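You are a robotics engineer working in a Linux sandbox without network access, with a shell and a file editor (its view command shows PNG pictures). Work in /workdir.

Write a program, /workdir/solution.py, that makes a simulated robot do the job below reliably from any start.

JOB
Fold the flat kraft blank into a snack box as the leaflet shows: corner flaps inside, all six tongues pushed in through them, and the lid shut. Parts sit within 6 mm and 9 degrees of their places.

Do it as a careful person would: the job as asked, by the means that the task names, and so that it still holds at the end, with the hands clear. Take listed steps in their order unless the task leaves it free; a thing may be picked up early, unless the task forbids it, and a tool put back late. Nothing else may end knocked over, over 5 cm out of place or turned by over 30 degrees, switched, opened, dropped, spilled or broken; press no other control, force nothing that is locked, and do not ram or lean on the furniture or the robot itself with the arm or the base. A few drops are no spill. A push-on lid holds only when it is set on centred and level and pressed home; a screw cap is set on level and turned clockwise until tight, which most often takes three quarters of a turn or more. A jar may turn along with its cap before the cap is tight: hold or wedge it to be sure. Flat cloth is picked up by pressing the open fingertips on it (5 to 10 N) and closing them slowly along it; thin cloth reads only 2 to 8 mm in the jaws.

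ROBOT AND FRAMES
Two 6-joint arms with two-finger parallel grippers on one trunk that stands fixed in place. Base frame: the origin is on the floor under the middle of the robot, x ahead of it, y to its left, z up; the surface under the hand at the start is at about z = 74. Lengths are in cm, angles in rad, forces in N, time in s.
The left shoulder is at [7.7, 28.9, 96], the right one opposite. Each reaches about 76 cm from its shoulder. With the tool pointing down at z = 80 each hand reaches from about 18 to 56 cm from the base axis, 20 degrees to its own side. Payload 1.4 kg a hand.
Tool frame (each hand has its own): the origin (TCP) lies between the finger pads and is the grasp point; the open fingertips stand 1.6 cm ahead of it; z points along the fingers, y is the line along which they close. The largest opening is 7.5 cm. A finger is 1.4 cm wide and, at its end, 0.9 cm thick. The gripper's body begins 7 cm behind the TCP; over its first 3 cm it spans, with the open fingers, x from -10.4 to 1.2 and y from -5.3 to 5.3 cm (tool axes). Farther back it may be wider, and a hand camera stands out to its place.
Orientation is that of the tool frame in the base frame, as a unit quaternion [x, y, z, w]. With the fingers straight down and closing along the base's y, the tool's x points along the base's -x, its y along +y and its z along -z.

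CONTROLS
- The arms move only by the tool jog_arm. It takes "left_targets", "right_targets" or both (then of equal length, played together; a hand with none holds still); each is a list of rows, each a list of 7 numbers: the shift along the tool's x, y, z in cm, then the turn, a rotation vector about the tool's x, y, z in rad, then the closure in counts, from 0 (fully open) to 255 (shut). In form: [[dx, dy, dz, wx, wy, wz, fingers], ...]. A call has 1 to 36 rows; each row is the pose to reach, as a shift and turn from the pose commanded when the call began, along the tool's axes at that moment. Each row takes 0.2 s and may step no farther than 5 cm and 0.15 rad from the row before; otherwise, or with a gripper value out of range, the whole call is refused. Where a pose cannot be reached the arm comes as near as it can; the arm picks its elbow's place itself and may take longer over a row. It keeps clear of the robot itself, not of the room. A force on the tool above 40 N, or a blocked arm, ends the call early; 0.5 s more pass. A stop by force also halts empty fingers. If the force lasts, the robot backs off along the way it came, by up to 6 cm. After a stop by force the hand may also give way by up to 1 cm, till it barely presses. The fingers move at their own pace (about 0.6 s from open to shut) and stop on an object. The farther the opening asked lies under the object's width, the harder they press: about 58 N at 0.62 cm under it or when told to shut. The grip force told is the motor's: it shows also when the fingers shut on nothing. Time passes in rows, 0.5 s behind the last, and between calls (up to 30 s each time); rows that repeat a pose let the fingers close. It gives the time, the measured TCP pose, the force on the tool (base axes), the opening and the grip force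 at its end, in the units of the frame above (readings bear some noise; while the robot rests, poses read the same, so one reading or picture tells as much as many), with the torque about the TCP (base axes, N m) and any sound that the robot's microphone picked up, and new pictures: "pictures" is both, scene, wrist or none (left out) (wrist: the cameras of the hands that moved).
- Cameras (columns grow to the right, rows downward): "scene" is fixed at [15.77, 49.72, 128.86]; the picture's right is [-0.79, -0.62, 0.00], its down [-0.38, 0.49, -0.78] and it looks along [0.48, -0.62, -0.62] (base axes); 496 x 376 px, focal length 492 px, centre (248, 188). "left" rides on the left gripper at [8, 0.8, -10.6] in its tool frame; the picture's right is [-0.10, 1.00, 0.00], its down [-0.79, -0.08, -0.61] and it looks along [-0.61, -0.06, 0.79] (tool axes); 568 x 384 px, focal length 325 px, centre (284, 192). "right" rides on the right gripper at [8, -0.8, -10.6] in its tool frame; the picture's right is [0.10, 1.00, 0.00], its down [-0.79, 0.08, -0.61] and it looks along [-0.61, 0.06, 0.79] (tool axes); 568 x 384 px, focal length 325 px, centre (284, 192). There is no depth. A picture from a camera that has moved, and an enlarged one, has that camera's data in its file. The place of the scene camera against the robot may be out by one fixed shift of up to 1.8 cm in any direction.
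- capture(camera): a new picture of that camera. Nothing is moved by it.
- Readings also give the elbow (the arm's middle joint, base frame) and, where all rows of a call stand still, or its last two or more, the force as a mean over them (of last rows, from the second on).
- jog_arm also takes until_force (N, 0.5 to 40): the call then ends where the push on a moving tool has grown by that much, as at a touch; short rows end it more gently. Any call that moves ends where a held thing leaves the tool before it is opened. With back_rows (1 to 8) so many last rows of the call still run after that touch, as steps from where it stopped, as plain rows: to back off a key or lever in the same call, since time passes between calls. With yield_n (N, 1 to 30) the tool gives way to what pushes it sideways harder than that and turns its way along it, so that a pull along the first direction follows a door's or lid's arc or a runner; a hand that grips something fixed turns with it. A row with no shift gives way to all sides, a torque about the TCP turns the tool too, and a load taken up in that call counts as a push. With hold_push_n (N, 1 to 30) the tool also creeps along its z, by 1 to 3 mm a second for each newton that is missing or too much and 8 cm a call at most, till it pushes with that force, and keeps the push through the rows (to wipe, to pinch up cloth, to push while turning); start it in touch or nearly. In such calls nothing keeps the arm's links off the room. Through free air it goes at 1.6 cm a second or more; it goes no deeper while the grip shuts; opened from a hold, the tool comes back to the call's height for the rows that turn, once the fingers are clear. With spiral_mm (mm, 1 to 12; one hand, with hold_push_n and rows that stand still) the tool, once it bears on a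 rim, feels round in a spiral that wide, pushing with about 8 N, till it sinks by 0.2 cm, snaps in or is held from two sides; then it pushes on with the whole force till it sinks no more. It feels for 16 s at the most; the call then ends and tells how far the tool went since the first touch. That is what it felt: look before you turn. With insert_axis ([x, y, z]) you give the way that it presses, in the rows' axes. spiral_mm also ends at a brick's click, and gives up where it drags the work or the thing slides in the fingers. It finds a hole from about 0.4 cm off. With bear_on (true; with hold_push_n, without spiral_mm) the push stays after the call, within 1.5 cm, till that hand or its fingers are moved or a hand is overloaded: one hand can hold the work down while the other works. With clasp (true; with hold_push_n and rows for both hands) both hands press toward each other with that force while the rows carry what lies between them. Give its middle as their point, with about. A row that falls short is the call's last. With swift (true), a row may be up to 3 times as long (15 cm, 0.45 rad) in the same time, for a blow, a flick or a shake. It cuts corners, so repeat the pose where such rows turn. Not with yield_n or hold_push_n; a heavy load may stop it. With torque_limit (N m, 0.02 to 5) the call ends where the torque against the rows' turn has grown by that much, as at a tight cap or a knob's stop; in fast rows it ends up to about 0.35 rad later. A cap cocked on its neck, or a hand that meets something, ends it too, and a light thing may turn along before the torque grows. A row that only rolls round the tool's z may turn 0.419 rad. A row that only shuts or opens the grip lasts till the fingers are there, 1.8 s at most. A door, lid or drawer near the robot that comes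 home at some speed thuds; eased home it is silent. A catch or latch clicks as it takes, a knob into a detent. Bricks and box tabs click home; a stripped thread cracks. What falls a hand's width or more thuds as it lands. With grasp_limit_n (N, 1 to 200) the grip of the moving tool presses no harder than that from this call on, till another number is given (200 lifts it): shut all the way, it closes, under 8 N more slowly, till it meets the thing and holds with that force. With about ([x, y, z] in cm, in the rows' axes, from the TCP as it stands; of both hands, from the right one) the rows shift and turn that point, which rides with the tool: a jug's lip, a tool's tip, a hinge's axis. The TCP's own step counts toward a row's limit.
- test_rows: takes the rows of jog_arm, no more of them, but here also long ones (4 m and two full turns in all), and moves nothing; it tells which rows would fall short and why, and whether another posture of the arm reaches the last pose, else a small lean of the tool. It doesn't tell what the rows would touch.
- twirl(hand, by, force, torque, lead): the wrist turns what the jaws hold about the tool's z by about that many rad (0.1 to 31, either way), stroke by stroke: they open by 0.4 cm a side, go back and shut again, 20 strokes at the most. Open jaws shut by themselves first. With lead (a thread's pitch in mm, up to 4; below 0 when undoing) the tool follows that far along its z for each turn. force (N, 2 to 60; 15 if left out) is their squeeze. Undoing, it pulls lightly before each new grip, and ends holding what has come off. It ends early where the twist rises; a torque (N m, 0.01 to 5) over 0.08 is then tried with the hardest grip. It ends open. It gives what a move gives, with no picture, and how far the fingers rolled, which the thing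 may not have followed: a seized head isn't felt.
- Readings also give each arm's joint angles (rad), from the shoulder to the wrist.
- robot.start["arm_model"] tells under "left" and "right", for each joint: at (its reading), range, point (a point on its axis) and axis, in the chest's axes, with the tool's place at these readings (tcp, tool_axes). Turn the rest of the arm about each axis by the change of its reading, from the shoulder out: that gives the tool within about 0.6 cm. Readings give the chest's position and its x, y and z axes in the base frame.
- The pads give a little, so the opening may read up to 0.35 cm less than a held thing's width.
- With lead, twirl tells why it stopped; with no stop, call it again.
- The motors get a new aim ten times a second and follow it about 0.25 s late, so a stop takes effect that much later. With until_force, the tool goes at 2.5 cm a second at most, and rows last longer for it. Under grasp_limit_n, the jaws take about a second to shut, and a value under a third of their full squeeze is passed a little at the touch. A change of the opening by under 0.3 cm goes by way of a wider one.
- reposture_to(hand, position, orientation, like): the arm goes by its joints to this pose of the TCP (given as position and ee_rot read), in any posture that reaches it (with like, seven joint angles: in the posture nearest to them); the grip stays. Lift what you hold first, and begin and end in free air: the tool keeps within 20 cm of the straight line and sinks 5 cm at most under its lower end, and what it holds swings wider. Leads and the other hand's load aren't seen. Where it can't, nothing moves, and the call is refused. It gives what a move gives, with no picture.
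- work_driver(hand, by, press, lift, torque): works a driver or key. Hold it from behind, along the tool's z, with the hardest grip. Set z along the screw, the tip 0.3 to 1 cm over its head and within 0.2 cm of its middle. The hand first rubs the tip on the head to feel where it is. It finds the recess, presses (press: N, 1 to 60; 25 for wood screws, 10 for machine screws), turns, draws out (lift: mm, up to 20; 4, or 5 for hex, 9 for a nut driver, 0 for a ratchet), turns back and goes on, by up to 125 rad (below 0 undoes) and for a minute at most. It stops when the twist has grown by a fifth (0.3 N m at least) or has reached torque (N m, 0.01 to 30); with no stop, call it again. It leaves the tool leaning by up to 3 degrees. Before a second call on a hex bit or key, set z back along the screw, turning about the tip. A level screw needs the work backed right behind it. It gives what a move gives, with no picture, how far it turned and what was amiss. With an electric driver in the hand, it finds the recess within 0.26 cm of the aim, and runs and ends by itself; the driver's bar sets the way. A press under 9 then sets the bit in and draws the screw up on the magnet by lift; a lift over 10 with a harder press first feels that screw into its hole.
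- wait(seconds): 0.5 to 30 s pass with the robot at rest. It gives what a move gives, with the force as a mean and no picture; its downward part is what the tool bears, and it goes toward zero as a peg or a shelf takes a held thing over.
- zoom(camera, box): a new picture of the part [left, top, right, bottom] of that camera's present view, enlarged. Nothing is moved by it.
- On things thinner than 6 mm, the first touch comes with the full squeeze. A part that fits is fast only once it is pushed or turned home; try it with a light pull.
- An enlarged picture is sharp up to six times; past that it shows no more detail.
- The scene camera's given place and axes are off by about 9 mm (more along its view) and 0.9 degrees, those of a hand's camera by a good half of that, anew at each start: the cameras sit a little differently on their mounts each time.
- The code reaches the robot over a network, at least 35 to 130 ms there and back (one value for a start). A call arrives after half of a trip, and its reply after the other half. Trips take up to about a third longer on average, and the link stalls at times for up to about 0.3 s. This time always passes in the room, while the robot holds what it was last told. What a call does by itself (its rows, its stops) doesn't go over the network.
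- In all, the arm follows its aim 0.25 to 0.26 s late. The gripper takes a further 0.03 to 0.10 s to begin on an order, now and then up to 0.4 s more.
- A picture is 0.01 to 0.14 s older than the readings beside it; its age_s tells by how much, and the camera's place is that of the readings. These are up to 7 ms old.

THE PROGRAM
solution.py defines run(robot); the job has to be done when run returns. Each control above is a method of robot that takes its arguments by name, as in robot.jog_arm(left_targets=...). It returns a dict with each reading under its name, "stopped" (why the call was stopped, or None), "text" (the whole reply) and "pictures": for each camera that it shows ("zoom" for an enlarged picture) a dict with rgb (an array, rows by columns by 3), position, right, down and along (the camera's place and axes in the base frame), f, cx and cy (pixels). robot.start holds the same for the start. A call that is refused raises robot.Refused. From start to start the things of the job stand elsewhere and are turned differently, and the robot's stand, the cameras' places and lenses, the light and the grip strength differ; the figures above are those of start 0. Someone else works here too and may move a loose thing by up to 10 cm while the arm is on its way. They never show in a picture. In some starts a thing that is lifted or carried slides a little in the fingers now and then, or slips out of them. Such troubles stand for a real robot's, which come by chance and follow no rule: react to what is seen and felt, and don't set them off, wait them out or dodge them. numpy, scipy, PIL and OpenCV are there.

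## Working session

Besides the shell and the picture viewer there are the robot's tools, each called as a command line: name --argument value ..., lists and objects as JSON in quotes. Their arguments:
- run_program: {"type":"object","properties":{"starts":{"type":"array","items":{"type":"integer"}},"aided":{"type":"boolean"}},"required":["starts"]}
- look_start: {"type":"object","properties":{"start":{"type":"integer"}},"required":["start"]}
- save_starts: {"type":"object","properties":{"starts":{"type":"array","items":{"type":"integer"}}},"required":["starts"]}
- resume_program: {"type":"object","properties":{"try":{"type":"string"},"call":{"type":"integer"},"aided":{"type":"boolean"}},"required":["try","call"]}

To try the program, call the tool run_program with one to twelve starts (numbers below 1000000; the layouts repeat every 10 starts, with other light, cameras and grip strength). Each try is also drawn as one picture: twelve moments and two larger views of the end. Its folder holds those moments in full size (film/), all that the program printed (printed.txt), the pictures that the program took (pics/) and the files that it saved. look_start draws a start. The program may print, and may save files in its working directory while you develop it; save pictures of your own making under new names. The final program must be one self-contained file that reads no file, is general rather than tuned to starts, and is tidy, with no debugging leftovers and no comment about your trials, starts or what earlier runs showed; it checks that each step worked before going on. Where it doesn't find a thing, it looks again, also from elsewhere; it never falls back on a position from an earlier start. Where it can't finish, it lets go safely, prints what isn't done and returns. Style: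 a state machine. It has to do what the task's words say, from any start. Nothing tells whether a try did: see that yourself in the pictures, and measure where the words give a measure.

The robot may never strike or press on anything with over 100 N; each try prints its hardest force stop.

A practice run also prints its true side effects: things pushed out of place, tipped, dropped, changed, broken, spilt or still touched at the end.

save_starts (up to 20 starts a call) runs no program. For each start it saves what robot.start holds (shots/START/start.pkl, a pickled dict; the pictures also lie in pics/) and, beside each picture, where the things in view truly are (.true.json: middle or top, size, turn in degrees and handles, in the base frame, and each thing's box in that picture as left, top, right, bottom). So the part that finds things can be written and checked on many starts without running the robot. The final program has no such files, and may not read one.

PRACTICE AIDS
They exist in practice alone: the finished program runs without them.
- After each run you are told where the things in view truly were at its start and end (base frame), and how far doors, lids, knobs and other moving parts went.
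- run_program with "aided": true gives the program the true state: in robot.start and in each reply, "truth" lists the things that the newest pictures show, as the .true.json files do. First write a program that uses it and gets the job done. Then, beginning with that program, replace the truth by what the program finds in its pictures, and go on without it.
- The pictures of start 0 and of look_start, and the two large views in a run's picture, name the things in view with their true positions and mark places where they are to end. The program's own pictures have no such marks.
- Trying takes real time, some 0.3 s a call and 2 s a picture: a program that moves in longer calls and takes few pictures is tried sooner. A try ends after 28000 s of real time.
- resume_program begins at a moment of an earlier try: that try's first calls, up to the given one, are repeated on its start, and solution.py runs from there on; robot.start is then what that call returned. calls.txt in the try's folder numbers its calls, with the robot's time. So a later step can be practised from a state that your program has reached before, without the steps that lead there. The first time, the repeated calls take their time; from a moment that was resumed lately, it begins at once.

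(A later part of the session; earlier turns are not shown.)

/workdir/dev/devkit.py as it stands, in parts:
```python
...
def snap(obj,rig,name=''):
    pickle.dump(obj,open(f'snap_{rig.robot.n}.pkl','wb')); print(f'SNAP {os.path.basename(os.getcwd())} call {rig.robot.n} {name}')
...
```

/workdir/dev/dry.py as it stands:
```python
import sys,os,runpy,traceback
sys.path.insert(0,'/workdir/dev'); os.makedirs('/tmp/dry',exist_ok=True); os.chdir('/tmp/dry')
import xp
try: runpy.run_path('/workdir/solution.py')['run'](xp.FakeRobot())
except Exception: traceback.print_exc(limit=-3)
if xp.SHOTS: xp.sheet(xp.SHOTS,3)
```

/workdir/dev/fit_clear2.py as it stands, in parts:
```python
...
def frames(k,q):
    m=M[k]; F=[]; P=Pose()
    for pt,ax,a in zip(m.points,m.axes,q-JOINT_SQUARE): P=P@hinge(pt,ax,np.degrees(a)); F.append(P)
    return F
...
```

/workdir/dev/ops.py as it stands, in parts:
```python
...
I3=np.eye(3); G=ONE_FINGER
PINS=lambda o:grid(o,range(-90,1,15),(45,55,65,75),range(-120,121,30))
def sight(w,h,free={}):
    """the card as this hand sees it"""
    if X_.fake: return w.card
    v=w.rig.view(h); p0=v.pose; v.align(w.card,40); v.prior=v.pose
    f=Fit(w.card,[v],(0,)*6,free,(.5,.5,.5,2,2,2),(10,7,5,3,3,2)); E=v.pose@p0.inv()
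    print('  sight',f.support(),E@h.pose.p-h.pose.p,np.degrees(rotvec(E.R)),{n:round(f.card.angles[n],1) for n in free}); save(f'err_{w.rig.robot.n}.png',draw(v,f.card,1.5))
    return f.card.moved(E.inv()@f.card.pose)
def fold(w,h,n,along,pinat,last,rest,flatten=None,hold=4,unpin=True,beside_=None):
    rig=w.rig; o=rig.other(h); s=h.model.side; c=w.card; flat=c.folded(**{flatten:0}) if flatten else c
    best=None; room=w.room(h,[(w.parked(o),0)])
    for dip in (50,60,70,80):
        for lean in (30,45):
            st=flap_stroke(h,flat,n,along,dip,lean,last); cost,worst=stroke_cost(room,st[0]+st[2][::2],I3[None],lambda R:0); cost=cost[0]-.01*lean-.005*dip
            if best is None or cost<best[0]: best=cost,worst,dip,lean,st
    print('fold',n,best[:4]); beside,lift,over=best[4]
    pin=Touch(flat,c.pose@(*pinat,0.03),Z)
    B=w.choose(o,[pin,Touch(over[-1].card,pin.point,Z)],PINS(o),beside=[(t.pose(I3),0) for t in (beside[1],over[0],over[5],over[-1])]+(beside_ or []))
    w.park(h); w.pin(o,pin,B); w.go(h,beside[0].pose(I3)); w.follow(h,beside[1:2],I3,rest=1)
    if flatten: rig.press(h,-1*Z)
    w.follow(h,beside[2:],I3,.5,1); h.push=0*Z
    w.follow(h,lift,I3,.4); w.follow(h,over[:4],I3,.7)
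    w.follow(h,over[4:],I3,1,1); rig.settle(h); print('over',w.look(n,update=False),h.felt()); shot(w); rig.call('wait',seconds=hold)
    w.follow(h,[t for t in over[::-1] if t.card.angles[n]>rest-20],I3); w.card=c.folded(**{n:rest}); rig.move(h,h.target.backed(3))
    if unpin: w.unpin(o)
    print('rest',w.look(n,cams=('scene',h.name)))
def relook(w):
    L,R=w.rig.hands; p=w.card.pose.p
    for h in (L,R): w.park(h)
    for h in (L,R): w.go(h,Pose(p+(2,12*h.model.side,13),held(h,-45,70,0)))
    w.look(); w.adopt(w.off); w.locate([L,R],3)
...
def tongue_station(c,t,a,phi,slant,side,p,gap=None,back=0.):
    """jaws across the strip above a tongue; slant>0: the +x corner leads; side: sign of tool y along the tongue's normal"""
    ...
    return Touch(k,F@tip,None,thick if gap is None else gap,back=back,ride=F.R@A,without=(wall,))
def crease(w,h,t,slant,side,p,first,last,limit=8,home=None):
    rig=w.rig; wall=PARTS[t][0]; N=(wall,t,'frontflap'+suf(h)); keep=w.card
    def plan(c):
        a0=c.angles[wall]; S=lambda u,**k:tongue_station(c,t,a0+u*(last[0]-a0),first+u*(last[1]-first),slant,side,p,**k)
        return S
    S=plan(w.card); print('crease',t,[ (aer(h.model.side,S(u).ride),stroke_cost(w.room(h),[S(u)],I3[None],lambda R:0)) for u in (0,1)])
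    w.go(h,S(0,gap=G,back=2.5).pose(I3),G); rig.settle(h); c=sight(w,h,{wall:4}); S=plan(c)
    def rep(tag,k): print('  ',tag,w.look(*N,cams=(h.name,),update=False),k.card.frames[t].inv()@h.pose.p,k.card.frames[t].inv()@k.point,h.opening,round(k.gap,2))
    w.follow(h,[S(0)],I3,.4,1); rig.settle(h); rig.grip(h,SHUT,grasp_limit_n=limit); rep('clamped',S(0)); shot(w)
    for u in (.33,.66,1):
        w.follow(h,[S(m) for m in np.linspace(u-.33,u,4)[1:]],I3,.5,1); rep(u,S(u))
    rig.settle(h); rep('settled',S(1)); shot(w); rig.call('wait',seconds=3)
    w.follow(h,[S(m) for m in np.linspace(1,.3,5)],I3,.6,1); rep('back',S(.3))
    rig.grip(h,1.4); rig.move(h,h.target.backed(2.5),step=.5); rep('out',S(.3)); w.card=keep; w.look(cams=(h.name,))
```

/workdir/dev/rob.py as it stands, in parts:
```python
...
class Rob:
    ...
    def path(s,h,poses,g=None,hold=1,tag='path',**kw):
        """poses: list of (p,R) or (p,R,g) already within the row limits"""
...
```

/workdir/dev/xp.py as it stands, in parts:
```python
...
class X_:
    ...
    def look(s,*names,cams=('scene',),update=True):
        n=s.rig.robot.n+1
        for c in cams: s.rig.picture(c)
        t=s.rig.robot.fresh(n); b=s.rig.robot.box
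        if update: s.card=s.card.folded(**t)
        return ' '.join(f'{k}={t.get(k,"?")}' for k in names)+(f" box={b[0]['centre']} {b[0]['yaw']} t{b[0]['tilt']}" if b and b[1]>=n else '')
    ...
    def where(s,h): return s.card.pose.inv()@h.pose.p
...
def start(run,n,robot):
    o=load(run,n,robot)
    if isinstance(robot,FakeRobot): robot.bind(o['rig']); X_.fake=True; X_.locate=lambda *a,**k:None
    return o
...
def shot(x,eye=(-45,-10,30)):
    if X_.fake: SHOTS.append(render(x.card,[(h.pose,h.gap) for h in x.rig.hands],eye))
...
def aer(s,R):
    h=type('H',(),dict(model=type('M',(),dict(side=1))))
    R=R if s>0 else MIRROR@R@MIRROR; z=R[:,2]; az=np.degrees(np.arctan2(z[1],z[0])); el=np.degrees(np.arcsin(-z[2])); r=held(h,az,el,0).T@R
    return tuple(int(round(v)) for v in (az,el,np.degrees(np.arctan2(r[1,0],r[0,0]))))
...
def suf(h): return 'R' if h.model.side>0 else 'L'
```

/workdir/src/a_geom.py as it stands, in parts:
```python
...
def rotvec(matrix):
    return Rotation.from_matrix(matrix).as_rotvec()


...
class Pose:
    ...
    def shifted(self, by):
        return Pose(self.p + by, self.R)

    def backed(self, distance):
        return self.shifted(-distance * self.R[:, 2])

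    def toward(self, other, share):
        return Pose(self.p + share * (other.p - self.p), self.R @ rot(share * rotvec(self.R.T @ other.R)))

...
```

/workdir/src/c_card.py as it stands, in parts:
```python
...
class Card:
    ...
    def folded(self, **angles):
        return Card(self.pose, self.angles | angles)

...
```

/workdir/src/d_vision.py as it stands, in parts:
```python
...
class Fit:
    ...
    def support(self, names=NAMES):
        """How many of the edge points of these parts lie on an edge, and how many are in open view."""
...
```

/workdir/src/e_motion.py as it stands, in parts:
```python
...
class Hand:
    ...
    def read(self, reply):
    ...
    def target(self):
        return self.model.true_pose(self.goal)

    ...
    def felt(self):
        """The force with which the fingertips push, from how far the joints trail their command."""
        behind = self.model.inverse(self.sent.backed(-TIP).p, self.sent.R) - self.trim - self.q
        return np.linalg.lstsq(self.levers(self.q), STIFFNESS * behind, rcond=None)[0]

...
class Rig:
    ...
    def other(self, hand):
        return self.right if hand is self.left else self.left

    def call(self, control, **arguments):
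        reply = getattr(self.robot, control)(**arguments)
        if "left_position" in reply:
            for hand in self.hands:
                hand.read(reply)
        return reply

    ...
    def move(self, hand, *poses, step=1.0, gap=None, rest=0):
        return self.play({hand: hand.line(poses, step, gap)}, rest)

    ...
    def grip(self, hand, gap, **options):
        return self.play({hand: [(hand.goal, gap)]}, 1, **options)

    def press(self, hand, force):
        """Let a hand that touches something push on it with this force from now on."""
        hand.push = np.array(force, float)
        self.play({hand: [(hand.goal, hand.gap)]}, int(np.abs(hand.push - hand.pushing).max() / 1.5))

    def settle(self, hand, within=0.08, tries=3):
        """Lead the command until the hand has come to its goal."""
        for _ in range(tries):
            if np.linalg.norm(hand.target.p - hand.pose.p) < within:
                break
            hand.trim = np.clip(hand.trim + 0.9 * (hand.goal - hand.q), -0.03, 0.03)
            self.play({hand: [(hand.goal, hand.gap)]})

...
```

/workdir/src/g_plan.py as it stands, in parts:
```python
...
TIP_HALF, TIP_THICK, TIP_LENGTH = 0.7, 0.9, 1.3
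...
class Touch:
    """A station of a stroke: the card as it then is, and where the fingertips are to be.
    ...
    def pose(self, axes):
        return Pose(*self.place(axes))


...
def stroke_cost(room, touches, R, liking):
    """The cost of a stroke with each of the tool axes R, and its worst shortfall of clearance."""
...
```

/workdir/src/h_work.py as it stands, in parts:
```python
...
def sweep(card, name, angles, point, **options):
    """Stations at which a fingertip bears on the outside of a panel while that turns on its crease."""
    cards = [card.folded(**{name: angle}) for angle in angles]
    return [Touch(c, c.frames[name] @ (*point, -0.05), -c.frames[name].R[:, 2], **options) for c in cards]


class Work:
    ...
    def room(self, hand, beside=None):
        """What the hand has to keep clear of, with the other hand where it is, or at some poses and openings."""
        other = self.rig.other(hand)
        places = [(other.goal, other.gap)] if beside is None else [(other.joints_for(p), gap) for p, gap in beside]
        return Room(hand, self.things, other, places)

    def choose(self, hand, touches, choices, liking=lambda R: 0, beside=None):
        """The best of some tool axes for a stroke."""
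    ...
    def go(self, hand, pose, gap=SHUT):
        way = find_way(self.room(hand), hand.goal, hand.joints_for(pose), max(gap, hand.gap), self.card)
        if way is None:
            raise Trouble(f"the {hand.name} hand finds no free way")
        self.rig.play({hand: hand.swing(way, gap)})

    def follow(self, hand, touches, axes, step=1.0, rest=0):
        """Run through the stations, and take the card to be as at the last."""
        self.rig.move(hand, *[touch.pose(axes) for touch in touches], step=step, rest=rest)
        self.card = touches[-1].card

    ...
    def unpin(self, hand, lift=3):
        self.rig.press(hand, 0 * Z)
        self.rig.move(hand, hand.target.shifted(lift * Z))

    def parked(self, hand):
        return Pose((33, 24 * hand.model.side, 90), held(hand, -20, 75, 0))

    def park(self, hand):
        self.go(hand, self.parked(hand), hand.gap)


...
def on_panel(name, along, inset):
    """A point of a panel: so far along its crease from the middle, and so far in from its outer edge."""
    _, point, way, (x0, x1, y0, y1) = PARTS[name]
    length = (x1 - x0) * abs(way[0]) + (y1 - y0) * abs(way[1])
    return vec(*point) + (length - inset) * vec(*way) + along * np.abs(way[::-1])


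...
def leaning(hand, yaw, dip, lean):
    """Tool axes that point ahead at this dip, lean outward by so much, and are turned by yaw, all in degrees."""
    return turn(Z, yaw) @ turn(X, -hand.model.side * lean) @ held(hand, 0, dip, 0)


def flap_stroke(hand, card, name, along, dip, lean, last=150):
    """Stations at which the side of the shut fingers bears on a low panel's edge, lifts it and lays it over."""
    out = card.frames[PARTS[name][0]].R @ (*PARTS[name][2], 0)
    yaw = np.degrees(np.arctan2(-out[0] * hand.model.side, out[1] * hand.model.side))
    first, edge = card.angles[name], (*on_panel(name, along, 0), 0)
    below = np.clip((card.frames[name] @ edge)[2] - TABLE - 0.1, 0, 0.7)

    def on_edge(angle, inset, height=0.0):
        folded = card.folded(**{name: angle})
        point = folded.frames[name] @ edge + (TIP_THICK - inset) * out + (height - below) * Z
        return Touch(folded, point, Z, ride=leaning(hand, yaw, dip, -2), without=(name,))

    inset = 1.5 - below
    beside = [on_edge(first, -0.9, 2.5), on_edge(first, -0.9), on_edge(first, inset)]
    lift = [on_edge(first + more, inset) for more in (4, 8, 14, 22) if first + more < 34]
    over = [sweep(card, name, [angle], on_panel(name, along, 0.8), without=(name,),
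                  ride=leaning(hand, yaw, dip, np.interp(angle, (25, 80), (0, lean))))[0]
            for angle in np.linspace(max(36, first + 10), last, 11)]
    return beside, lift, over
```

View /tmp/v.png

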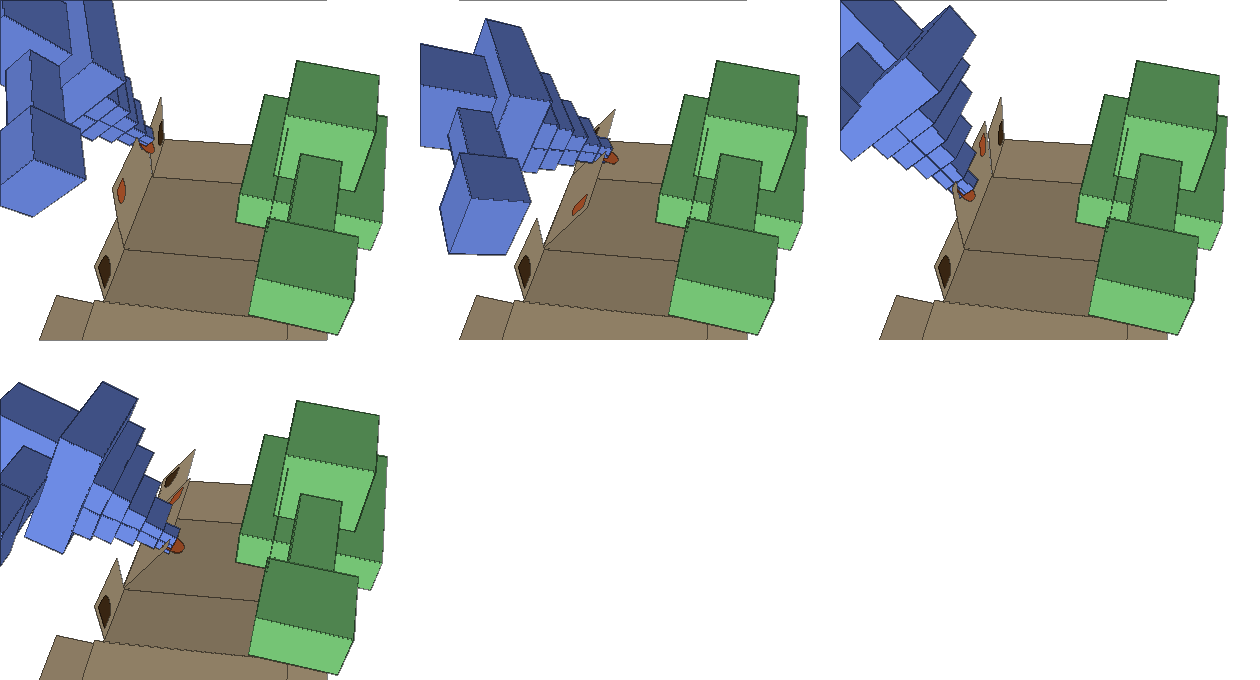

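resume_program --try "043_start7" --call 298 --aided true

```text
start 7: the program ran to its end; ended at 546 s after 57 calls; force stops 0; side effects: none; picture: runs/044_start7/film.png
truly, at the start (base frame, cm): kraft snack box middle [44.6, -4.2, 74.0], turned -1.0 degrees; kraft snack box left back tongue middle [33.1, 0.0, 75.0], turned to -0.0 degrees (shut 65.0, open 0.0); kraft snack box left lid skirt middle [36.1, 13.9, 74.3], turned to 12.0 degrees (shut 90.0, open 0.0); kraft snack box left back corner flap middle [36.3, 4.5, 74.0], turned to 0.0 degrees (shut 90.0, open 0.0); kraft snack box left lid tongue middle [35.9, 17.7, 74.4], turned to -0.0 degrees (shut 36.0, open 0.0); kraft snack box left front corner flap middle [34.7, -12.6, 74.7], turned to -0.0 degrees (shut 90.0, open 0.0); kraft snack box left front tongue middle [32.9, -7.8, 75.0], turned to -0.0 degrees (shut 65.0, open 0.0); kraft snack box left lid corner flap middle [36.1, 21.2, 74.3], turned to -0.0 degrees (shut 90.0, open 0.0); kraft snack box left wall middle [34.7, -4.0, 74.7], turned to 11.9 degrees (shut 90.0, open 0.0); kraft snack box front wall middle [44.3, -13.0, 74.7], turned to 11.8 degrees (shut 90.0, open 0.0); kraft snack box lid middle [45.0, 13.7, 74.0], turned to -0.0 degrees (shut 90.0, open 0.0); kraft snack box back wall middle [44.8, 4.7, 74.0], turned to -0.0 degrees (shut 90.0, open 0.0); large gold collar middle [43.5, -30.0, 75.7], turned -90.0 degrees; kraft snack box lid lip middle [45.2, 21.0, 74.4], turned to 12.0 degrees (shut 90.0, open 0.0); kraft snack box right front corner flap middle [54.0, -13.1, 74.7], turned to -0.0 degrees (shut 90.0, open 0.0); kraft snack box right back corner flap middle [53.2, 4.0, 74.0], turned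 to 0.0 degrees (shut 90.0, open 0.0)
truly, at the end (base frame, cm): kraft snack box middle [42.2, 1.1, 74.1], turned 94.0 degrees; kraft snack box right front tongue middle [45.6, 7.9, 79.8], turned to 108.8 degrees (shut 65.0, open 0.0); kraft snack box right back tongue middle [37.8, 7.3, 79.8], turned to 103.4 degrees (shut 65.0, open 0.0); kraft snack box right wall middle [41.7, 8.2, 77.1], turned to 87.1 degrees (shut 90.0, open 0.0); kraft snack box left front tongue middle [46.9, -9.8, 76.0], turned to -0.0 degrees (shut 65.0, open 0.0); kraft snack box left back tongue middle [39.1, -10.4, 76.0], turned to -0.0 degrees (shut 65.0, open 0.0); kraft snack box right front corner flap middle [49.8, 8.4, 77.4], turned to 90.1 degrees (shut 90.0, open 0.0); kraft snack box left wall middle [42.9, -8.5, 75.3], turned to 24.2 degrees (shut 90.0, open 0.0); kraft snack box left front corner flap middle [50.8, -5.2, 77.4], turned to 85.8 degrees (shut 90.0, open 0.0); kraft snack box left back corner flap middle [34.2, -6.3, 75.7], turned to 87.2 degrees (shut 90.0, open 0.0); kraft snack box right back corner flap middle [33.2, 7.5, 75.7], turned to 83.1 degrees (shut 90.0, open 0.0); kraft snack box front wall middle [51.0, 1.8, 74.6], turned to 9.3 degrees (shut 90.0, open 0.0); kraft snack box back wall middle [33.3, 0.5, 74.1], turned to -0.1 degrees (shut 90.0, open 0.0); large gold collar middle [43.5, -30.0, 75.7], turned -90.0 degrees; kraft snack box left lid skirt middle [25.0, -9.1, 73.3], turned to 12.0 degrees (shut 90.0, open 0.0); kraft snack box right lid skirt middle [23.7, 8.8, 73.3], turned to 12.0 degrees (shut 90.0, open 0.0)
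truly, parts that move: kraft snack box left back tongue turns from 65 (shut) to 0 (open) degrees: -0 at the start, -0 to -0 on the way, -0 at the end; kraft snack box left lid skirt turns from 90 (shut) to 0 (open) degrees: 12 at the start, 12 to 12 on the way, 12 at the end; kraft snack box left back corner flap turns from 90 (shut) to 0 (open) degrees: 0 at the start, 0 to 150.4 on the way, 87.2 at the end; kraft snack box left lid tongue turns from 36 (shut) to 0 (open) degrees: -0 at the start, -0 to -0 on the way, -0 at the end; kraft snack box left front corner flap turns from 90 (shut) to 0 (open) degrees: -0 at the start, -0 to 86.5 on the way, 85.8 at the end; kraft snack box left front tongue turns from 65 (shut) to 0 (open) degrees: -0 at the start, -0 to -0 on the way, -0 at the end; kraft snack box left lid corner flap turns from 90 (shut) to 0 (open) degrees: -0 at the start, -0 to 0.1 on the way, 0.1 at the end; kraft snack box left wall turns from 90 (shut) to 0 (open) degrees: 11.9 at the start, 11.9 to 24.5 on the way, 24.2 at the end
59), (array([-0.3]), array([-1.46]))), ((-53, 21, -77), (array([0.41]), array([0.12])))]
  sight (135, 140) [ 0.04  0.1  -0.05] [-0.37 -0.09  0.24] {'wallR': np.float64(86.8)}
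   clamped wallR=86.5 fronttongueR=70.2 frontflapR=90.1 box=[42.2, 1.1, 74.0] 94.0 t0 [12.05 -4.24  0.22] [12.02 -4.1   0.24] 0.44 0.64
   0.33 wallR=97.0 fronttongueR=91.1 frontflapR=96.7 box=[42.2, 1.1, 74.0] 94.0 t0 [12.24 -4.33  0.06] [12.02 -4.1   0.34] 0.6 0.84
   0.66 wallR=109.3 fronttongueR=108.6 frontflapR=109.2 box=[42.2, 1.1, 74.0] 94.0 t0 [12.2  -4.34  0.22] [12.02 -4.1   0.38] 0.71 0.91
   1 wallR=119.8 fronttongueR=129.8 frontflapR=119.8 box=[42.2, 1.1, 74.0] 94.0 t0 [12.53 -4.33  0.53] [12.02 -4.1   0.37] 0.72 0.9
   settled wallR=125.5 fronttongueR=135.3 frontflapR=125.7 box=[42.2, 1.1, 74.0] 94.0 t0 [11.97 -4.34  0.51] [12.02 -4.1   0.37] 0.71 0.9
   back wallR=100.9 fronttongueR=105.4 frontflapR=100.7 box=[42.1, 1.1, 74.0] 94.0 t0 [12.06 -4.21  0.39] [12.02 -4.1   0.33] 0.66 0.82
   out wallR=87.8 fronttongueR=108.6 frontflapR=90.2 box=[42.1, 1.1, 74.0] 95.0 t0 [14.18 -2.91  0.22] [12.02 -4.1   0.33] 1.43 0.82
crease backtongueR [((-85, 51, -90), (array([-0.3]), array([-2.16]))), ((-85, 25, -90), (array([-0.2]), array([-0.67])))]
  sight (251, 267) [ 0.17  0.13 -0.12] [-0.1   0.01 -0.65] {'wallR': np.float64(86.9)}
   clamped wallR=85.6 backtongueR=64.5 frontflapR=90.1 box=[42.1, 1.1, 74.0] 95.0 t0 [11.66  3.94  0.1 ] [11.67  3.9   0.24] 0.45 0.64
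   0.33 wallR=95.9 backtongueR=86.3 frontflapR=95.6 box=[42.1, 1.1, 74.0] 95.0 t0 [11.83  3.92 -0.01] [11.67  3.9   0.34] 0.61 0.84
   0.66 wallR=109.7 backtongueR=106.7 frontflapR=109.6 box=[42.1, 1.1, 74.0] 95.0 t0 [11.77  3.85  0.15] [11.67  3.9   0.38] 0.7 0.91
   1 wallR=120.1 backtongueR=125.9 frontflapR=120.2 box=[42.1, 1.1, 74.0] 94.0 t0 [11.99  3.86  0.45] [11.67  3.9   0.37] 0.74 0.9
   settled wallR=123.3 backtongueR=129.0 frontflapR=123.5 box=[42.2, 1.1, 74.0] 94.0 t0 [11.7   3.82  0.43] [11.67  3.9   0.37] 0.7 0.9
   back wallR=99.8 backtongueR=98.4 frontflapR=99.5 box=[42.2, 1.1, 74.0] 94.0 t0 [11.67  3.74  0.28] [11.67  3.9   0.33] 0.65 0.82
   out wallR=87.3 backtongueR=103.4 frontflapR=90.2 box=[42.2, 1.1, 74.0] 94.0 t0 [14.15  3.9   0.32] [11.67  3.9   0.33] 1.37 0.82
  locate [41.41  1.71 74.03] [-0.01  0.   94.78] (638, 674) {'wallL': 24.1, 'frontflapL': 85.6, 'backflapL': 87.2, 'wallR': 87.5, 'frontflapR': 90.7, 'backflapR': 83.9, 'fronttongueR': 108.8, 'backtongueR': 103.4}
SNAP 044_start7 call 355
```

```bash
cd /workdir; python3 - <<'E'
s=open('src/h_work.py').read()
old=s[s.index("def flap_stroke("):]
new='''def flap_stroke(hand, card, name, along, dip, lean, last=150, preload=2.5):
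    """Stations at which the side of the shut fingers bears on a low panel's edge, lifts it and lays it over."""
    out = card.frames[PARTS[name][0]].R @ (*PARTS[name][2], 0)
    yaw = np.degrees(np.arctan2(-out[0] * hand.model.side, out[1] * hand.model.side))
    x, y, height = card.frames[name] @ (*on_panel(name, along, 0), 0)
    foot = vec(x, y, max(TABLE + 0.03, height - 0.8)) + TIP_THICK * out
    beside = [Touch(card, foot + away * out + up * Z, Z, ride=leaning(hand, yaw, dip, -2), without=(name,))
              for away, up in ((0.9, 2.5), (0.9, 0), (-preload, 0))]
    over = [sweep(card, name, [angle], on_panel(name, along, 0.8), without=(name,),
                  ride=leaning(hand, yaw, dip, np.interp(angle, (40, 110), (0, lean))))[0]
            for angle in np.linspace(70, last, 8)]
    return beside, over
'''
s=s.replace(old,new); open('src/h_work.py','w').write(s)
s=open('dev/ops.py').read()
old=s[s.index("def fold("):s.index("def relook(")]
new='''def fold(w,h,n,along,pinat,last,rest,flatten=None,hold=4,unpin=True,beside_=None,trials=()):
    rig=w.rig; o=rig.other(h); s=h.model.side; c=w.card; flat=c.folded(**{flatten:0}) if flatten else c
    best=None; room=w.room(h,[(w.parked(o),0)]); pre=2.5 if flatten else 1.
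    for dip in (50,60,70,80):
        for lean in (30,45):
            st=flap_stroke(h,flat,n,along,dip,lean,last,pre); cost,worst=stroke_cost(room,st[0][:2]+st[1][1::2],I3[None],lambda R:0); cost=cost[0]-.01*lean-.005*dip
            if best is None or cost<best[0]: best=cost,worst,dip,lean,st
    print('fold',n,best[1:4]); beside,over=best[4]
    pin=Touch(flat,c.pose@(*pinat,0.03),Z)
    B=w.choose(o,[pin,Touch(over[-1].card,pin.point,Z)],PINS(o),beside=[(t.pose(I3),0) for t in (beside[1],over[0],over[4],over[-1])]+(beside_ or []))
    w.park(h); w.pin(o,pin,B,12); w.go(h,beside[0].pose(I3))
    for p,share in trials:
        bs,_=flap_stroke(h,flat,n,along,*best[2:4],last,p)
        w.follow(h,bs[1:2],I3,rest=1); rig.press(h,-1*Z); w.follow(h,bs[2:],I3,.6,1); h.push=0*Z; f=h.felt(); at=w.where(h)
        rig.move(h,bs[2].pose(I3).toward(over[0].pose(I3),share),step=.4,rest=1); print('  trial',p,f,at,w.where(h),w.look(n,update=False))
        rig.move(h,bs[0].pose(I3))
        top=Touch(flat,flat.frames[n]@(*on_panel(n,along,.5),0),Z,ride=bs[0].ride); rig.move(h,top.pose(I3).shifted(3*Z),top.pose(I3).shifted(-1*Z),top.pose(I3).shifted(3*Z),bs[0].pose(I3)); print('    flat',w.look(n,update=False))
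    w.follow(h,beside[1:2],I3,rest=1)
    if flatten: rig.press(h,-1*Z)
    w.follow(h,beside[2:],I3,.6,1); h.push=0*Z
    w.follow(h,over[:1],I3,.4); w.follow(h,over[1:],I3,1,1); rig.settle(h); print('over',w.look(n,update=False)); shot(w); rig.call('wait',seconds=hold)
    w.follow(h,[t for t in over[::-1] if t.card.angles[n]>rest-20],I3); w.card=c.folded(**{n:rest}); rig.move(h,h.target.backed(3))
    if unpin: w.unpin(o)
    print('rest',w.look(n,cams=('scene',h.name)))
'''
s=s.replace(old,new)
old=s[s.index("def crease("):]
new='''def crease(w,h,t,slant,p,dips,phi,limit=8,park=50):
    """clamp at the wall's angle with dips[0], sweep until phi with dips[1], come back to park"""
    rig=w.rig; wall=PARTS[t][0]; N=(wall,t); keep=w.card; side=-h.model.side
    def S(a,dip,**k): return tongue_station(c,t,a,a-dip,slant,side,p,**k)
    c=w.card; a0=c.angles[wall]; d0=min(dips[0],a0-25); a1=phi+dips[1]
    print('crease',t,[ (aer(h.model.side,k.ride),stroke_cost(w.room(h),[k],I3[None],lambda R:0)[1]) for k in (S(a0,d0),S(a1,dips[1]),S(park,park-20))])
    w.go(h,S(a0,d0,gap=G,back=2.5).pose(I3),G); rig.settle(h); c=sight(w,h,{wall:4}); a0=c.angles[wall]
    def rep(tag): print('  ',tag,w.look(*N,cams=(h.name,),update=False),h.opening)
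    w.follow(h,[S(a0,d0)],I3,.4,1); rig.settle(h); rig.grip(h,SHUT,grasp_limit_n=limit); rep('clamped'); shot(w)
    w.follow(h,[S(a,d) for a,d in np.linspace((a0,d0),(a1,dips[1]),6)[1:]],I3,.5,1); rig.settle(h); rep('swept'); shot(w); rig.call('wait',seconds=3)
    w.follow(h,[S(a,d) for a,d in np.linspace((a1,dips[1]),(park,park-20),7)[1:]],I3,.6,1); rep('back')
    rig.grip(h,1.6); rig.move(h,h.target.backed(2.5),step=.5); rep('out'); w.card=keep; w.look(cams=(h.name,))
'''
s=s.replace(old,new)
s=s.replace("""print('  sight',f.support(),E@h.pose.p-h.pose.p,np.degrees(rotvec(E.R)),{n:round(f.card.angles[n],1) for n in free})""","""print('  sight',f.support(),E@h.pose.p-h.pose.p,*[round(f.card.angles[n],1) for n in free])""")
open('dev/ops.py','w').write(s)
E
cat > solution.py <<'E'
import sys
sys.path.insert(0,'/workdir/dev')
from ops import *
def run(robot):
    o=start('033_start7',227,robot); rig=o['rig']; w=o['w']; L,R=rig.hands
    relook(w)
    for h in (L,R): fold(w,h,'backflap'+suf(h),0,(-h.model.side*1,8.4),152,88,'back',trials=((1.5,.35),(2,.35),(2.5,.35),(3,.35)))
    relook(w); snap(o,rig)
    for h,phis in ((L,(58,64)),(R,(70,64))):
        n=suf(h); k=[tongue_station(w.card,t+n,104,64,25,-h.model.side,.7) for t in ('fronttongue','backtongue')]
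        fold(w,h,'wall'+n,0,(-h.model.side*2.5,0),138,76,unpin=False,beside_=[(t.pose(I3),1) for t in k])
        for t,phi in zip(('fronttongue','backtongue'),phis): crease(w,h,t+n,25,.7,(40,40),phi)
        w.unpin(rig.other(h)); relook(w); snap(o,rig)
E
python3 dev/dry.py | grep -E "choose|crease|fold|Error|Trouble" | cut -c1-200
```

```text
fold backflapR (array([-0.46]), 80, 45)
   choose right (-75, 65, -90) -0.2 -0.8
fold backflapL (array([-0.73]), 60, 45)
   choose left (-75, 75, -60) -0.3 -0.9
fold wallR (array([-1.31]), 70, 45)
   choose right (-45, 75, -30) -0.3 -0.9
crease fronttongueR [((-54, 36, -71), array([-1.82])), ((-54, 36, -71), array([-1.11])), ((-57, 27, -76), array([-1.95]))]
crease backtongueR [((-54, 36, -71), array([-2.47])), ((-54, 36, -71), array([-1.28])), ((-57, 27, -76), array([-0.93]))]
fold wallL (array([-1.39]), 70, 45)
   choose left (-45, 75, -30) -0.1 -0.3
crease fronttongueL [((-63, 36, -70), array([-1.82])), ((-63, 36, -70), array([-1.27])), ((-66, 27, -76), array([-1.09]))]
crease backtongueL [((-63, 36, -70), array([-2.47])), ((-63, 36, -70), array([-1.28])), ((-66, 27, -76), array([-1.19]))]
```

resume_program --try "033_start7" --call 227 --aided true

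```text
start 7: the program crashed; ended at 486 s after 91 calls; force stops 0; side effects: kraft back is still touched; kraft left back ear is still touched; picture: runs/045_start7/film.png
truly, at the start (base frame, cm): kraft snack box middle [44.6, -4.2, 74.0], turned -1.0 degrees; kraft snack box left back tongue middle [33.1, 0.0, 75.0], turned to -0.0 degrees (shut 65.0, open 0.0); kraft snack box left lid skirt middle [36.1, 13.9, 74.3], turned to 12.0 degrees (shut 90.0, open 0.0); kraft snack box left back corner flap middle [36.3, 4.5, 74.0], turned to 0.0 degrees (shut 90.0, open 0.0); kraft snack box left lid tongue middle [35.9, 17.7, 74.4], turned to -0.0 degrees (shut 36.0, open 0.0); kraft snack box left front corner flap middle [34.7, -12.6, 74.7], turned to -0.0 degrees (shut 90.0, open 0.0); kraft snack box left front tongue middle [32.9, -7.8, 75.0], turned to -0.0 degrees (shut 65.0, open 0.0); kraft snack box left lid corner flap middle [36.1, 21.2, 74.3], turned to -0.0 degrees (shut 90.0, open 0.0); kraft snack box left wall middle [34.7, -4.0, 74.7], turned to 11.9 degrees (shut 90.0, open 0.0); kraft snack box front wall middle [44.3, -13.0, 74.7], turned to 11.8 degrees (shut 90.0, open 0.0); kraft snack box lid middle [45.0, 13.7, 74.0], turned to -0.0 degrees (shut 90.0, open 0.0); kraft snack box back wall middle [44.8, 4.7, 74.0], turned to -0.0 degrees (shut 90.0, open 0.0); large gold collar middle [43.5, -30.0, 75.7], turned -90.0 degrees; kraft snack box lid lip middle [45.2, 21.0, 74.4], turned to 12.0 degrees (shut 90.0, open 0.0); kraft snack box right front corner flap middle [54.0, -13.1, 74.7], turned to -0.0 degrees (shut 90.0, open 0.0); kraft snack box right back corner flap middle [53.2, 4.0, 74.0], turned to 0.0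 degrees (shut 90.0, open 0.0)
truly, at the end (base frame, cm): kraft snack box middle [42.2, 1.2, 74.0], turned 94.0 degrees; kraft snack box back wall middle [33.3, 0.6, 74.0], turned to 0.0 degrees (shut 90.0, open 0.0); kraft snack box left back corner flap middle [34.3, -7.8, 74.1], turned to 0.1 degrees (shut 90.0, open 0.0); kraft snack box right back corner flap middle [33.2, 7.5, 75.7], turned to 85.9 degrees (shut 90.0, open 0.0); kraft snack box left lid skirt middle [25.0, -9.0, 73.3], turned to 12.0 degrees (shut 90.0, open 0.0); kraft snack box lid middle [24.4, -0.1, 73.0], turned to -10.4 degrees (shut 90.0, open 0.0); kraft snack box left wall middle [42.9, -8.4, 75.3], turned to 24.4 degrees (shut 90.0, open 0.0); kraft snack box right back tongue middle [37.5, 12.5, 75.0], turned to -0.0 degrees (shut 65.0, open 0.0); kraft snack box right wall middle [41.5, 11.0, 74.7], turned to 11.7 degrees (shut 90.0, open 0.0); kraft snack box right lid skirt middle [23.7, 8.9, 73.3], turned to 12.0 degrees (shut 90.0, open 0.0); kraft snack box left front tongue middle [46.9, -9.7, 76.0], turned to -0.0 degrees (shut 65.0, open 0.0); kraft snack box left lid corner flap middle [17.8, -9.7, 72.0], turned to 0.1 degrees (shut 90.0, open 0.0); kraft snack box right front tongue middle [45.3, 13.0, 75.0], turned to -0.0 degrees (shut 65.0, open 0.0); kraft snack box lid lip middle [17.2, -0.6, 72.0], turned to 12.0 degrees (shut 90.0, open 0.0); kraft snack box front wall middle [51.0, 1.9, 74.5], turned to 7.8 degrees (shut 90.0, open 0.0); kraft snack box right front corner flap middle [49.9, 8.6, 77.3], turned to 89.5 degrees (shut 90.0, open 0.0)
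truly, parts that move: kraft snack box left back tongue turns from 65 (shut) to 0 (open) degrees: -0 at the start, -0 to -0 on the way, -0 at the end; kraft snack box left lid skirt turns from 90 (shut) to 0 (open) degrees: 12 at the start, 12 to 12 on the way, 12 at the end; kraft snack box left back corner flap turns from 90 (shut) to 0 (open) degrees: 0 at the start, 0 to 5.4 on the way, 0.1 at the end; kraft snack box left lid tongue turns from 36 (shut) to 0 (open) degrees: -0 at the start, -0 to -0 on the way, -0 at the end; kraft snack box left front corner flap turns from 90 (shut) to 0 (open) degrees: -0 at the start, -0 to 86.5 on the way, 86.4 at the end; kraft snack box left front tongue turns from 65 (shut) to 0 (open) degrees: -0 at the start, -0 to -0 on the way, -0 at the end; kraft snack box left lid corner flap turns from 90 (shut) to 0 (open) degrees: -0 at the start, -0 to 0.1 on the way, 0.1 at the end; kraft snack box left wall turns from 90 (shut) to 0 (open) degrees: 11.9 at the start, 11.9 to 24.5 on the way, 24.4 at the end
.0 t0
    flat backflapL=0.2 box=[42.2, 1.2, 74.0] 94.0 t0
  NOTE 318 None ['right hand out of reach, approached as far as the arm can: row 7 (row 7: the arm would meet the other arm; short by 0.5 cm and 0.0 rad)']
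Traceback (most recent call last):
  File "solution.py", line 7, in run
    for h in (L,R): fold(w,h,'backflap'+suf(h),0,(-h.model.side*1,8.4),152,88,'back',trials=((1.5,.35),(2,.35),(2.5,.35),(3,.35)))
                    ~~~~^^^^^^^^^^^^^^^^^^^^^^^^^^^^^^^^^^^^^^^^^^^^^^^^^^^^^^^^^^^^^^^^^^^^^^^^^^^^^^^^^^^^^^^^^^^^^^^^^^^^^^^^^^
  File "/workdir/dev/ops.py", line 25, in fold
    w.follow(h,bs[1:2],I3,rest=1); rig.press(h,-1*Z); w.follow(h,bs[2:],I3,.6,1); h.push=0*Z; f=h.felt(); at=w.where(h)
                                                      ~~~~~~~~^^^^^^^^^^^^^^^^^^
  File "/workdir/src/h_work.py", line 58, in follow
    self.rig.move(hand, *[touch.pose(axes) for touch in touches], step=step, rest=rest)
    ~~~~~~~~~~~~~^^^^^^^^^^^^^^^^^^^^^^^^^^^^^^^^^^^^^^^^^^^^^^^^^^^^^^^^^^^^^^^^^^^^^^
  File "/workdir/src/e_motion.py", line 135, in move
    return self.play({hand: hand.line(poses, step, gap)}, rest)
           ~~~~~~~~~^^^^^^^^^^^^^^^^^^^^^^^^^^^^^^^^^^^^^^^^^^^
  File "/workdir/src/e_motion.py", line 131, in play
    raise Trouble(f"a move ended early: {reply['stopped'] or reply['text']}")
e_motion.Trouble: a move ended early: time_s: 485.9
left_position: [33.03, 1.17, 76.06]
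left_ee_rot: [0.112, 0.982, -0.135, 0.069]
left_force: [0.7, -1.2, 11.3]
left_moment: [0.1, 0.08, 0.01]
left_opening: 0.0
left_gripper_force: 38.8
left_joint angles: [0.703, 0.658, 0.0, 1.895, 0.318, 1.424, 0.496]
left_elbow: [19.72, 18.37, 116.86]
right_position: [33.06, -9.6, 75.88]
right_ee_rot: [-0.058, 0.963, -0.047, 0.258]
right_force: [-0.8, -5.2, 3.2]
right_moment: [0.08, 0.0, 0.01]
right_opening: 0.0
right_gripper_force: 28.8
right_joint angles: [0.773, 0.464, 0.0, 2.279, 0.045, 1.976, 0.579]
right_elbow: [15.92, -20.49, 119.43]
right hand out of reach, approached as far as the arm can: row 7 (row 7: the arm would meet the other arm; short by 0.5 cm and 0.0 rad)
right joints allow a turn about the tool's z of: [1.396, 0.0]
chest position: [-0.02, -0.01, 96.01]
chest axes: [[1.0, 0.0, 0.0001], [0.0, 1.0, 0.0001], [-0.0001, -0.0001, 1.0]]
```

```bash
cd /workdir; cat runs/045_start7/printed.txt | sed 's/box=\[//; s/np.float64//g' | cut -c1-170 | grep -v choose
```

```text
  locate [41.45  1.77 74.04] [ 0.01  0.03 94.78] (865, 870) {'wallL': 24.8, 'frontflapL': 86.7, 'frontflapR': 89.9}
fold backflapR (array([-0.46]), 80, 45)
  trial 1.5 [ 0.21 -1.53 -1.46] [10.63  9.18  0.05] [10.55  9.14  0.47] backflapR=8.1 42.2, 1.2, 74.0] 94.0 t0
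    flat backflapR=0.2 42.2, 1.2, 74.0] 94.0 t0
  trial 2 [-0.43 -2.98 -1.65] [10.61  9.16  0.03] [10.53  9.13  0.54] backflapR=9.2 42.2, 1.2, 74.0] 94.0 t0
    flat backflapR=0.2 42.2, 1.2, 74.0] 94.0 t0
  trial 2.5 [ 0.16 -4.08 -3.08] [10.56  9.14  0.06] [10.51  9.15  0.44] backflapR=7.4 42.2, 1.2, 74.0] 94.0 t0
    flat backflapR=0.2 42.2, 1.2, 74.0] 94.0 t0
  trial 3 [-0.38 -4.38 -2.77] [10.49  9.15  0.08] [10.51  9.13  0.43] backflapR=6.6 42.2, 1.2, 74.0] 94.0 t0
    flat backflapR=0.2 42.2, 1.2, 74.0] 94.0 t0
over backflapR=146.3 42.2, 1.2, 74.0] 94.0 t0
rest backflapR=85.9 42.2, 1.2, 74.1] 94.0 t0
fold backflapL (array([-0.55]), 60, 45)
  trial 1.5 [-0.57  3.6  -3.25] [-11.68   9.17   0.29] [-10.78   9.23   0.52] backflapL=5.4 42.2, 1.2, 74.0] 94.0 t0
    flat backflapL=0.2 42.2, 1.2, 74.0] 94.0 t0
  trial 2 [-0.2   4.19 -3.88] [-11.64   9.2    0.3 ] [-10.8    9.19   0.45] backflapL=3.2 42.2, 1.2, 74.0] 94.0 t0
    flat backflapL=0.2 42.2, 1.2, 74.0] 94.0 t0
  trial 2.5 [-0.43  4.46 -3.96] [-11.14   9.13   0.31] [-10.78   9.2    0.4 ] backflapL=2.3 42.2, 1.2, 74.0] 94.0 t0
    flat backflapL=0.2 42.2, 1.2, 74.0] 94.0 t0
  NOTE 318 None ['right hand out of reach, approached as far as the arm can: row 7 (row 7: the arm would meet the other arm; short by 0.5 cm and 0.0 rad)']
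Traceback (most recent call last):
  File "solution.py", line 7, in run
    for h in (L,R): fold(w,h,'backflap'+suf(h),0,(-h.model.side*1,8.4),152,88,'back',trials=((1.5,.35),(2,.35),(2.5,.35),(3,.35)))
                    ~~~~^^^^^^^^^^^^^^^^^^^^^^^^^^^^^^^^^^^^^^^^^^^^^^^^^^^^^^^^^^^^^^^^^^^^^^^^^^^^^^^^^^^^^^^^^^^^^^^^^^^^^^^^^^
  File "/workdir/dev/ops.py", line 25, in fold
    w.follow(h,bs[1:2],I3,rest=1); rig.press(h,-1*Z); w.follow(h,bs[2:],I3,.6,1); h.push=0*Z; f=h.felt(); at=w.where(h)
                                                      ~~~~~~~~^^^^^^^^^^^^^^^^^^
  File "/workdir/src/h_work.py", line 58, in follow
    self.rig.move(hand, *[touch.pose(axes) for touch in touches], step=step, rest=rest)
    ~~~~~~~~~~~~~^^^^^^^^^^^^^^^^^^^^^^^^^^^^^^^^^^^^^^^^^^^^^^^^^^^^^^^^^^^^^^^^^^^^^^
  File "/workdir/src/e_motion.py", line 135, in move
    return self.play({hand: hand.line(poses, step, gap)}, rest)
           ~~~~~~~~~^^^^^^^^^^^^^^^^^^^^^^^^^^^^^^^^^^^^^^^^^^^
  File "/workdir/src/e_motion.py", line 131, in play
    raise Trouble(f"a move ended early: {reply['stopped'] or reply['text']}")
e_motion.Trouble: a move ended early: time_s: 485.9
left_position: [33.03, 1.17, 76.06]
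left_ee_rot: [0.112, 0.982, -0.135, 0.069]
left_force: [0.7, -1.2, 11.3]
left_moment: [0.1, 0.08, 0.01]
left_opening: 0.0
left_gripper_force: 38.8
left_joint angles: [0.703, 0.658, 0.0, 1.895, 0.318, 1.424, 0.496]
left_elbow: [19.72, 18.37, 116.86]
right_position: [33.06, -9.6, 75.88]
right_ee_rot: [-0.058, 0.963, -0.047, 0.258]
right_force: [-0.8, -5.2, 3.2]
right_moment: [0.08, 0.0, 0.01]
right_opening: 0.0
right_gripper_force: 28.8
right_joint angles: [0.773, 0.464, 0.0, 2.279, 0.045, 1.976, 0.579]
right_elbow: [15.92, -20.49, 119.43]
right hand out of reach, approached as far as the arm can: row 7 (row 7: the arm would meet the other arm; short by 0.5 cm and 0.0 rad)
right joints allow a turn about the tool's z of: [1.396, 0.0]
chest position: [-0.02, -0.01, 96.01]
chest axes: [[1.0, 0.0, 0.0001], [0.0, 1.0, 0.0001], [-0.0001, -0.0001, 1.0]]
```

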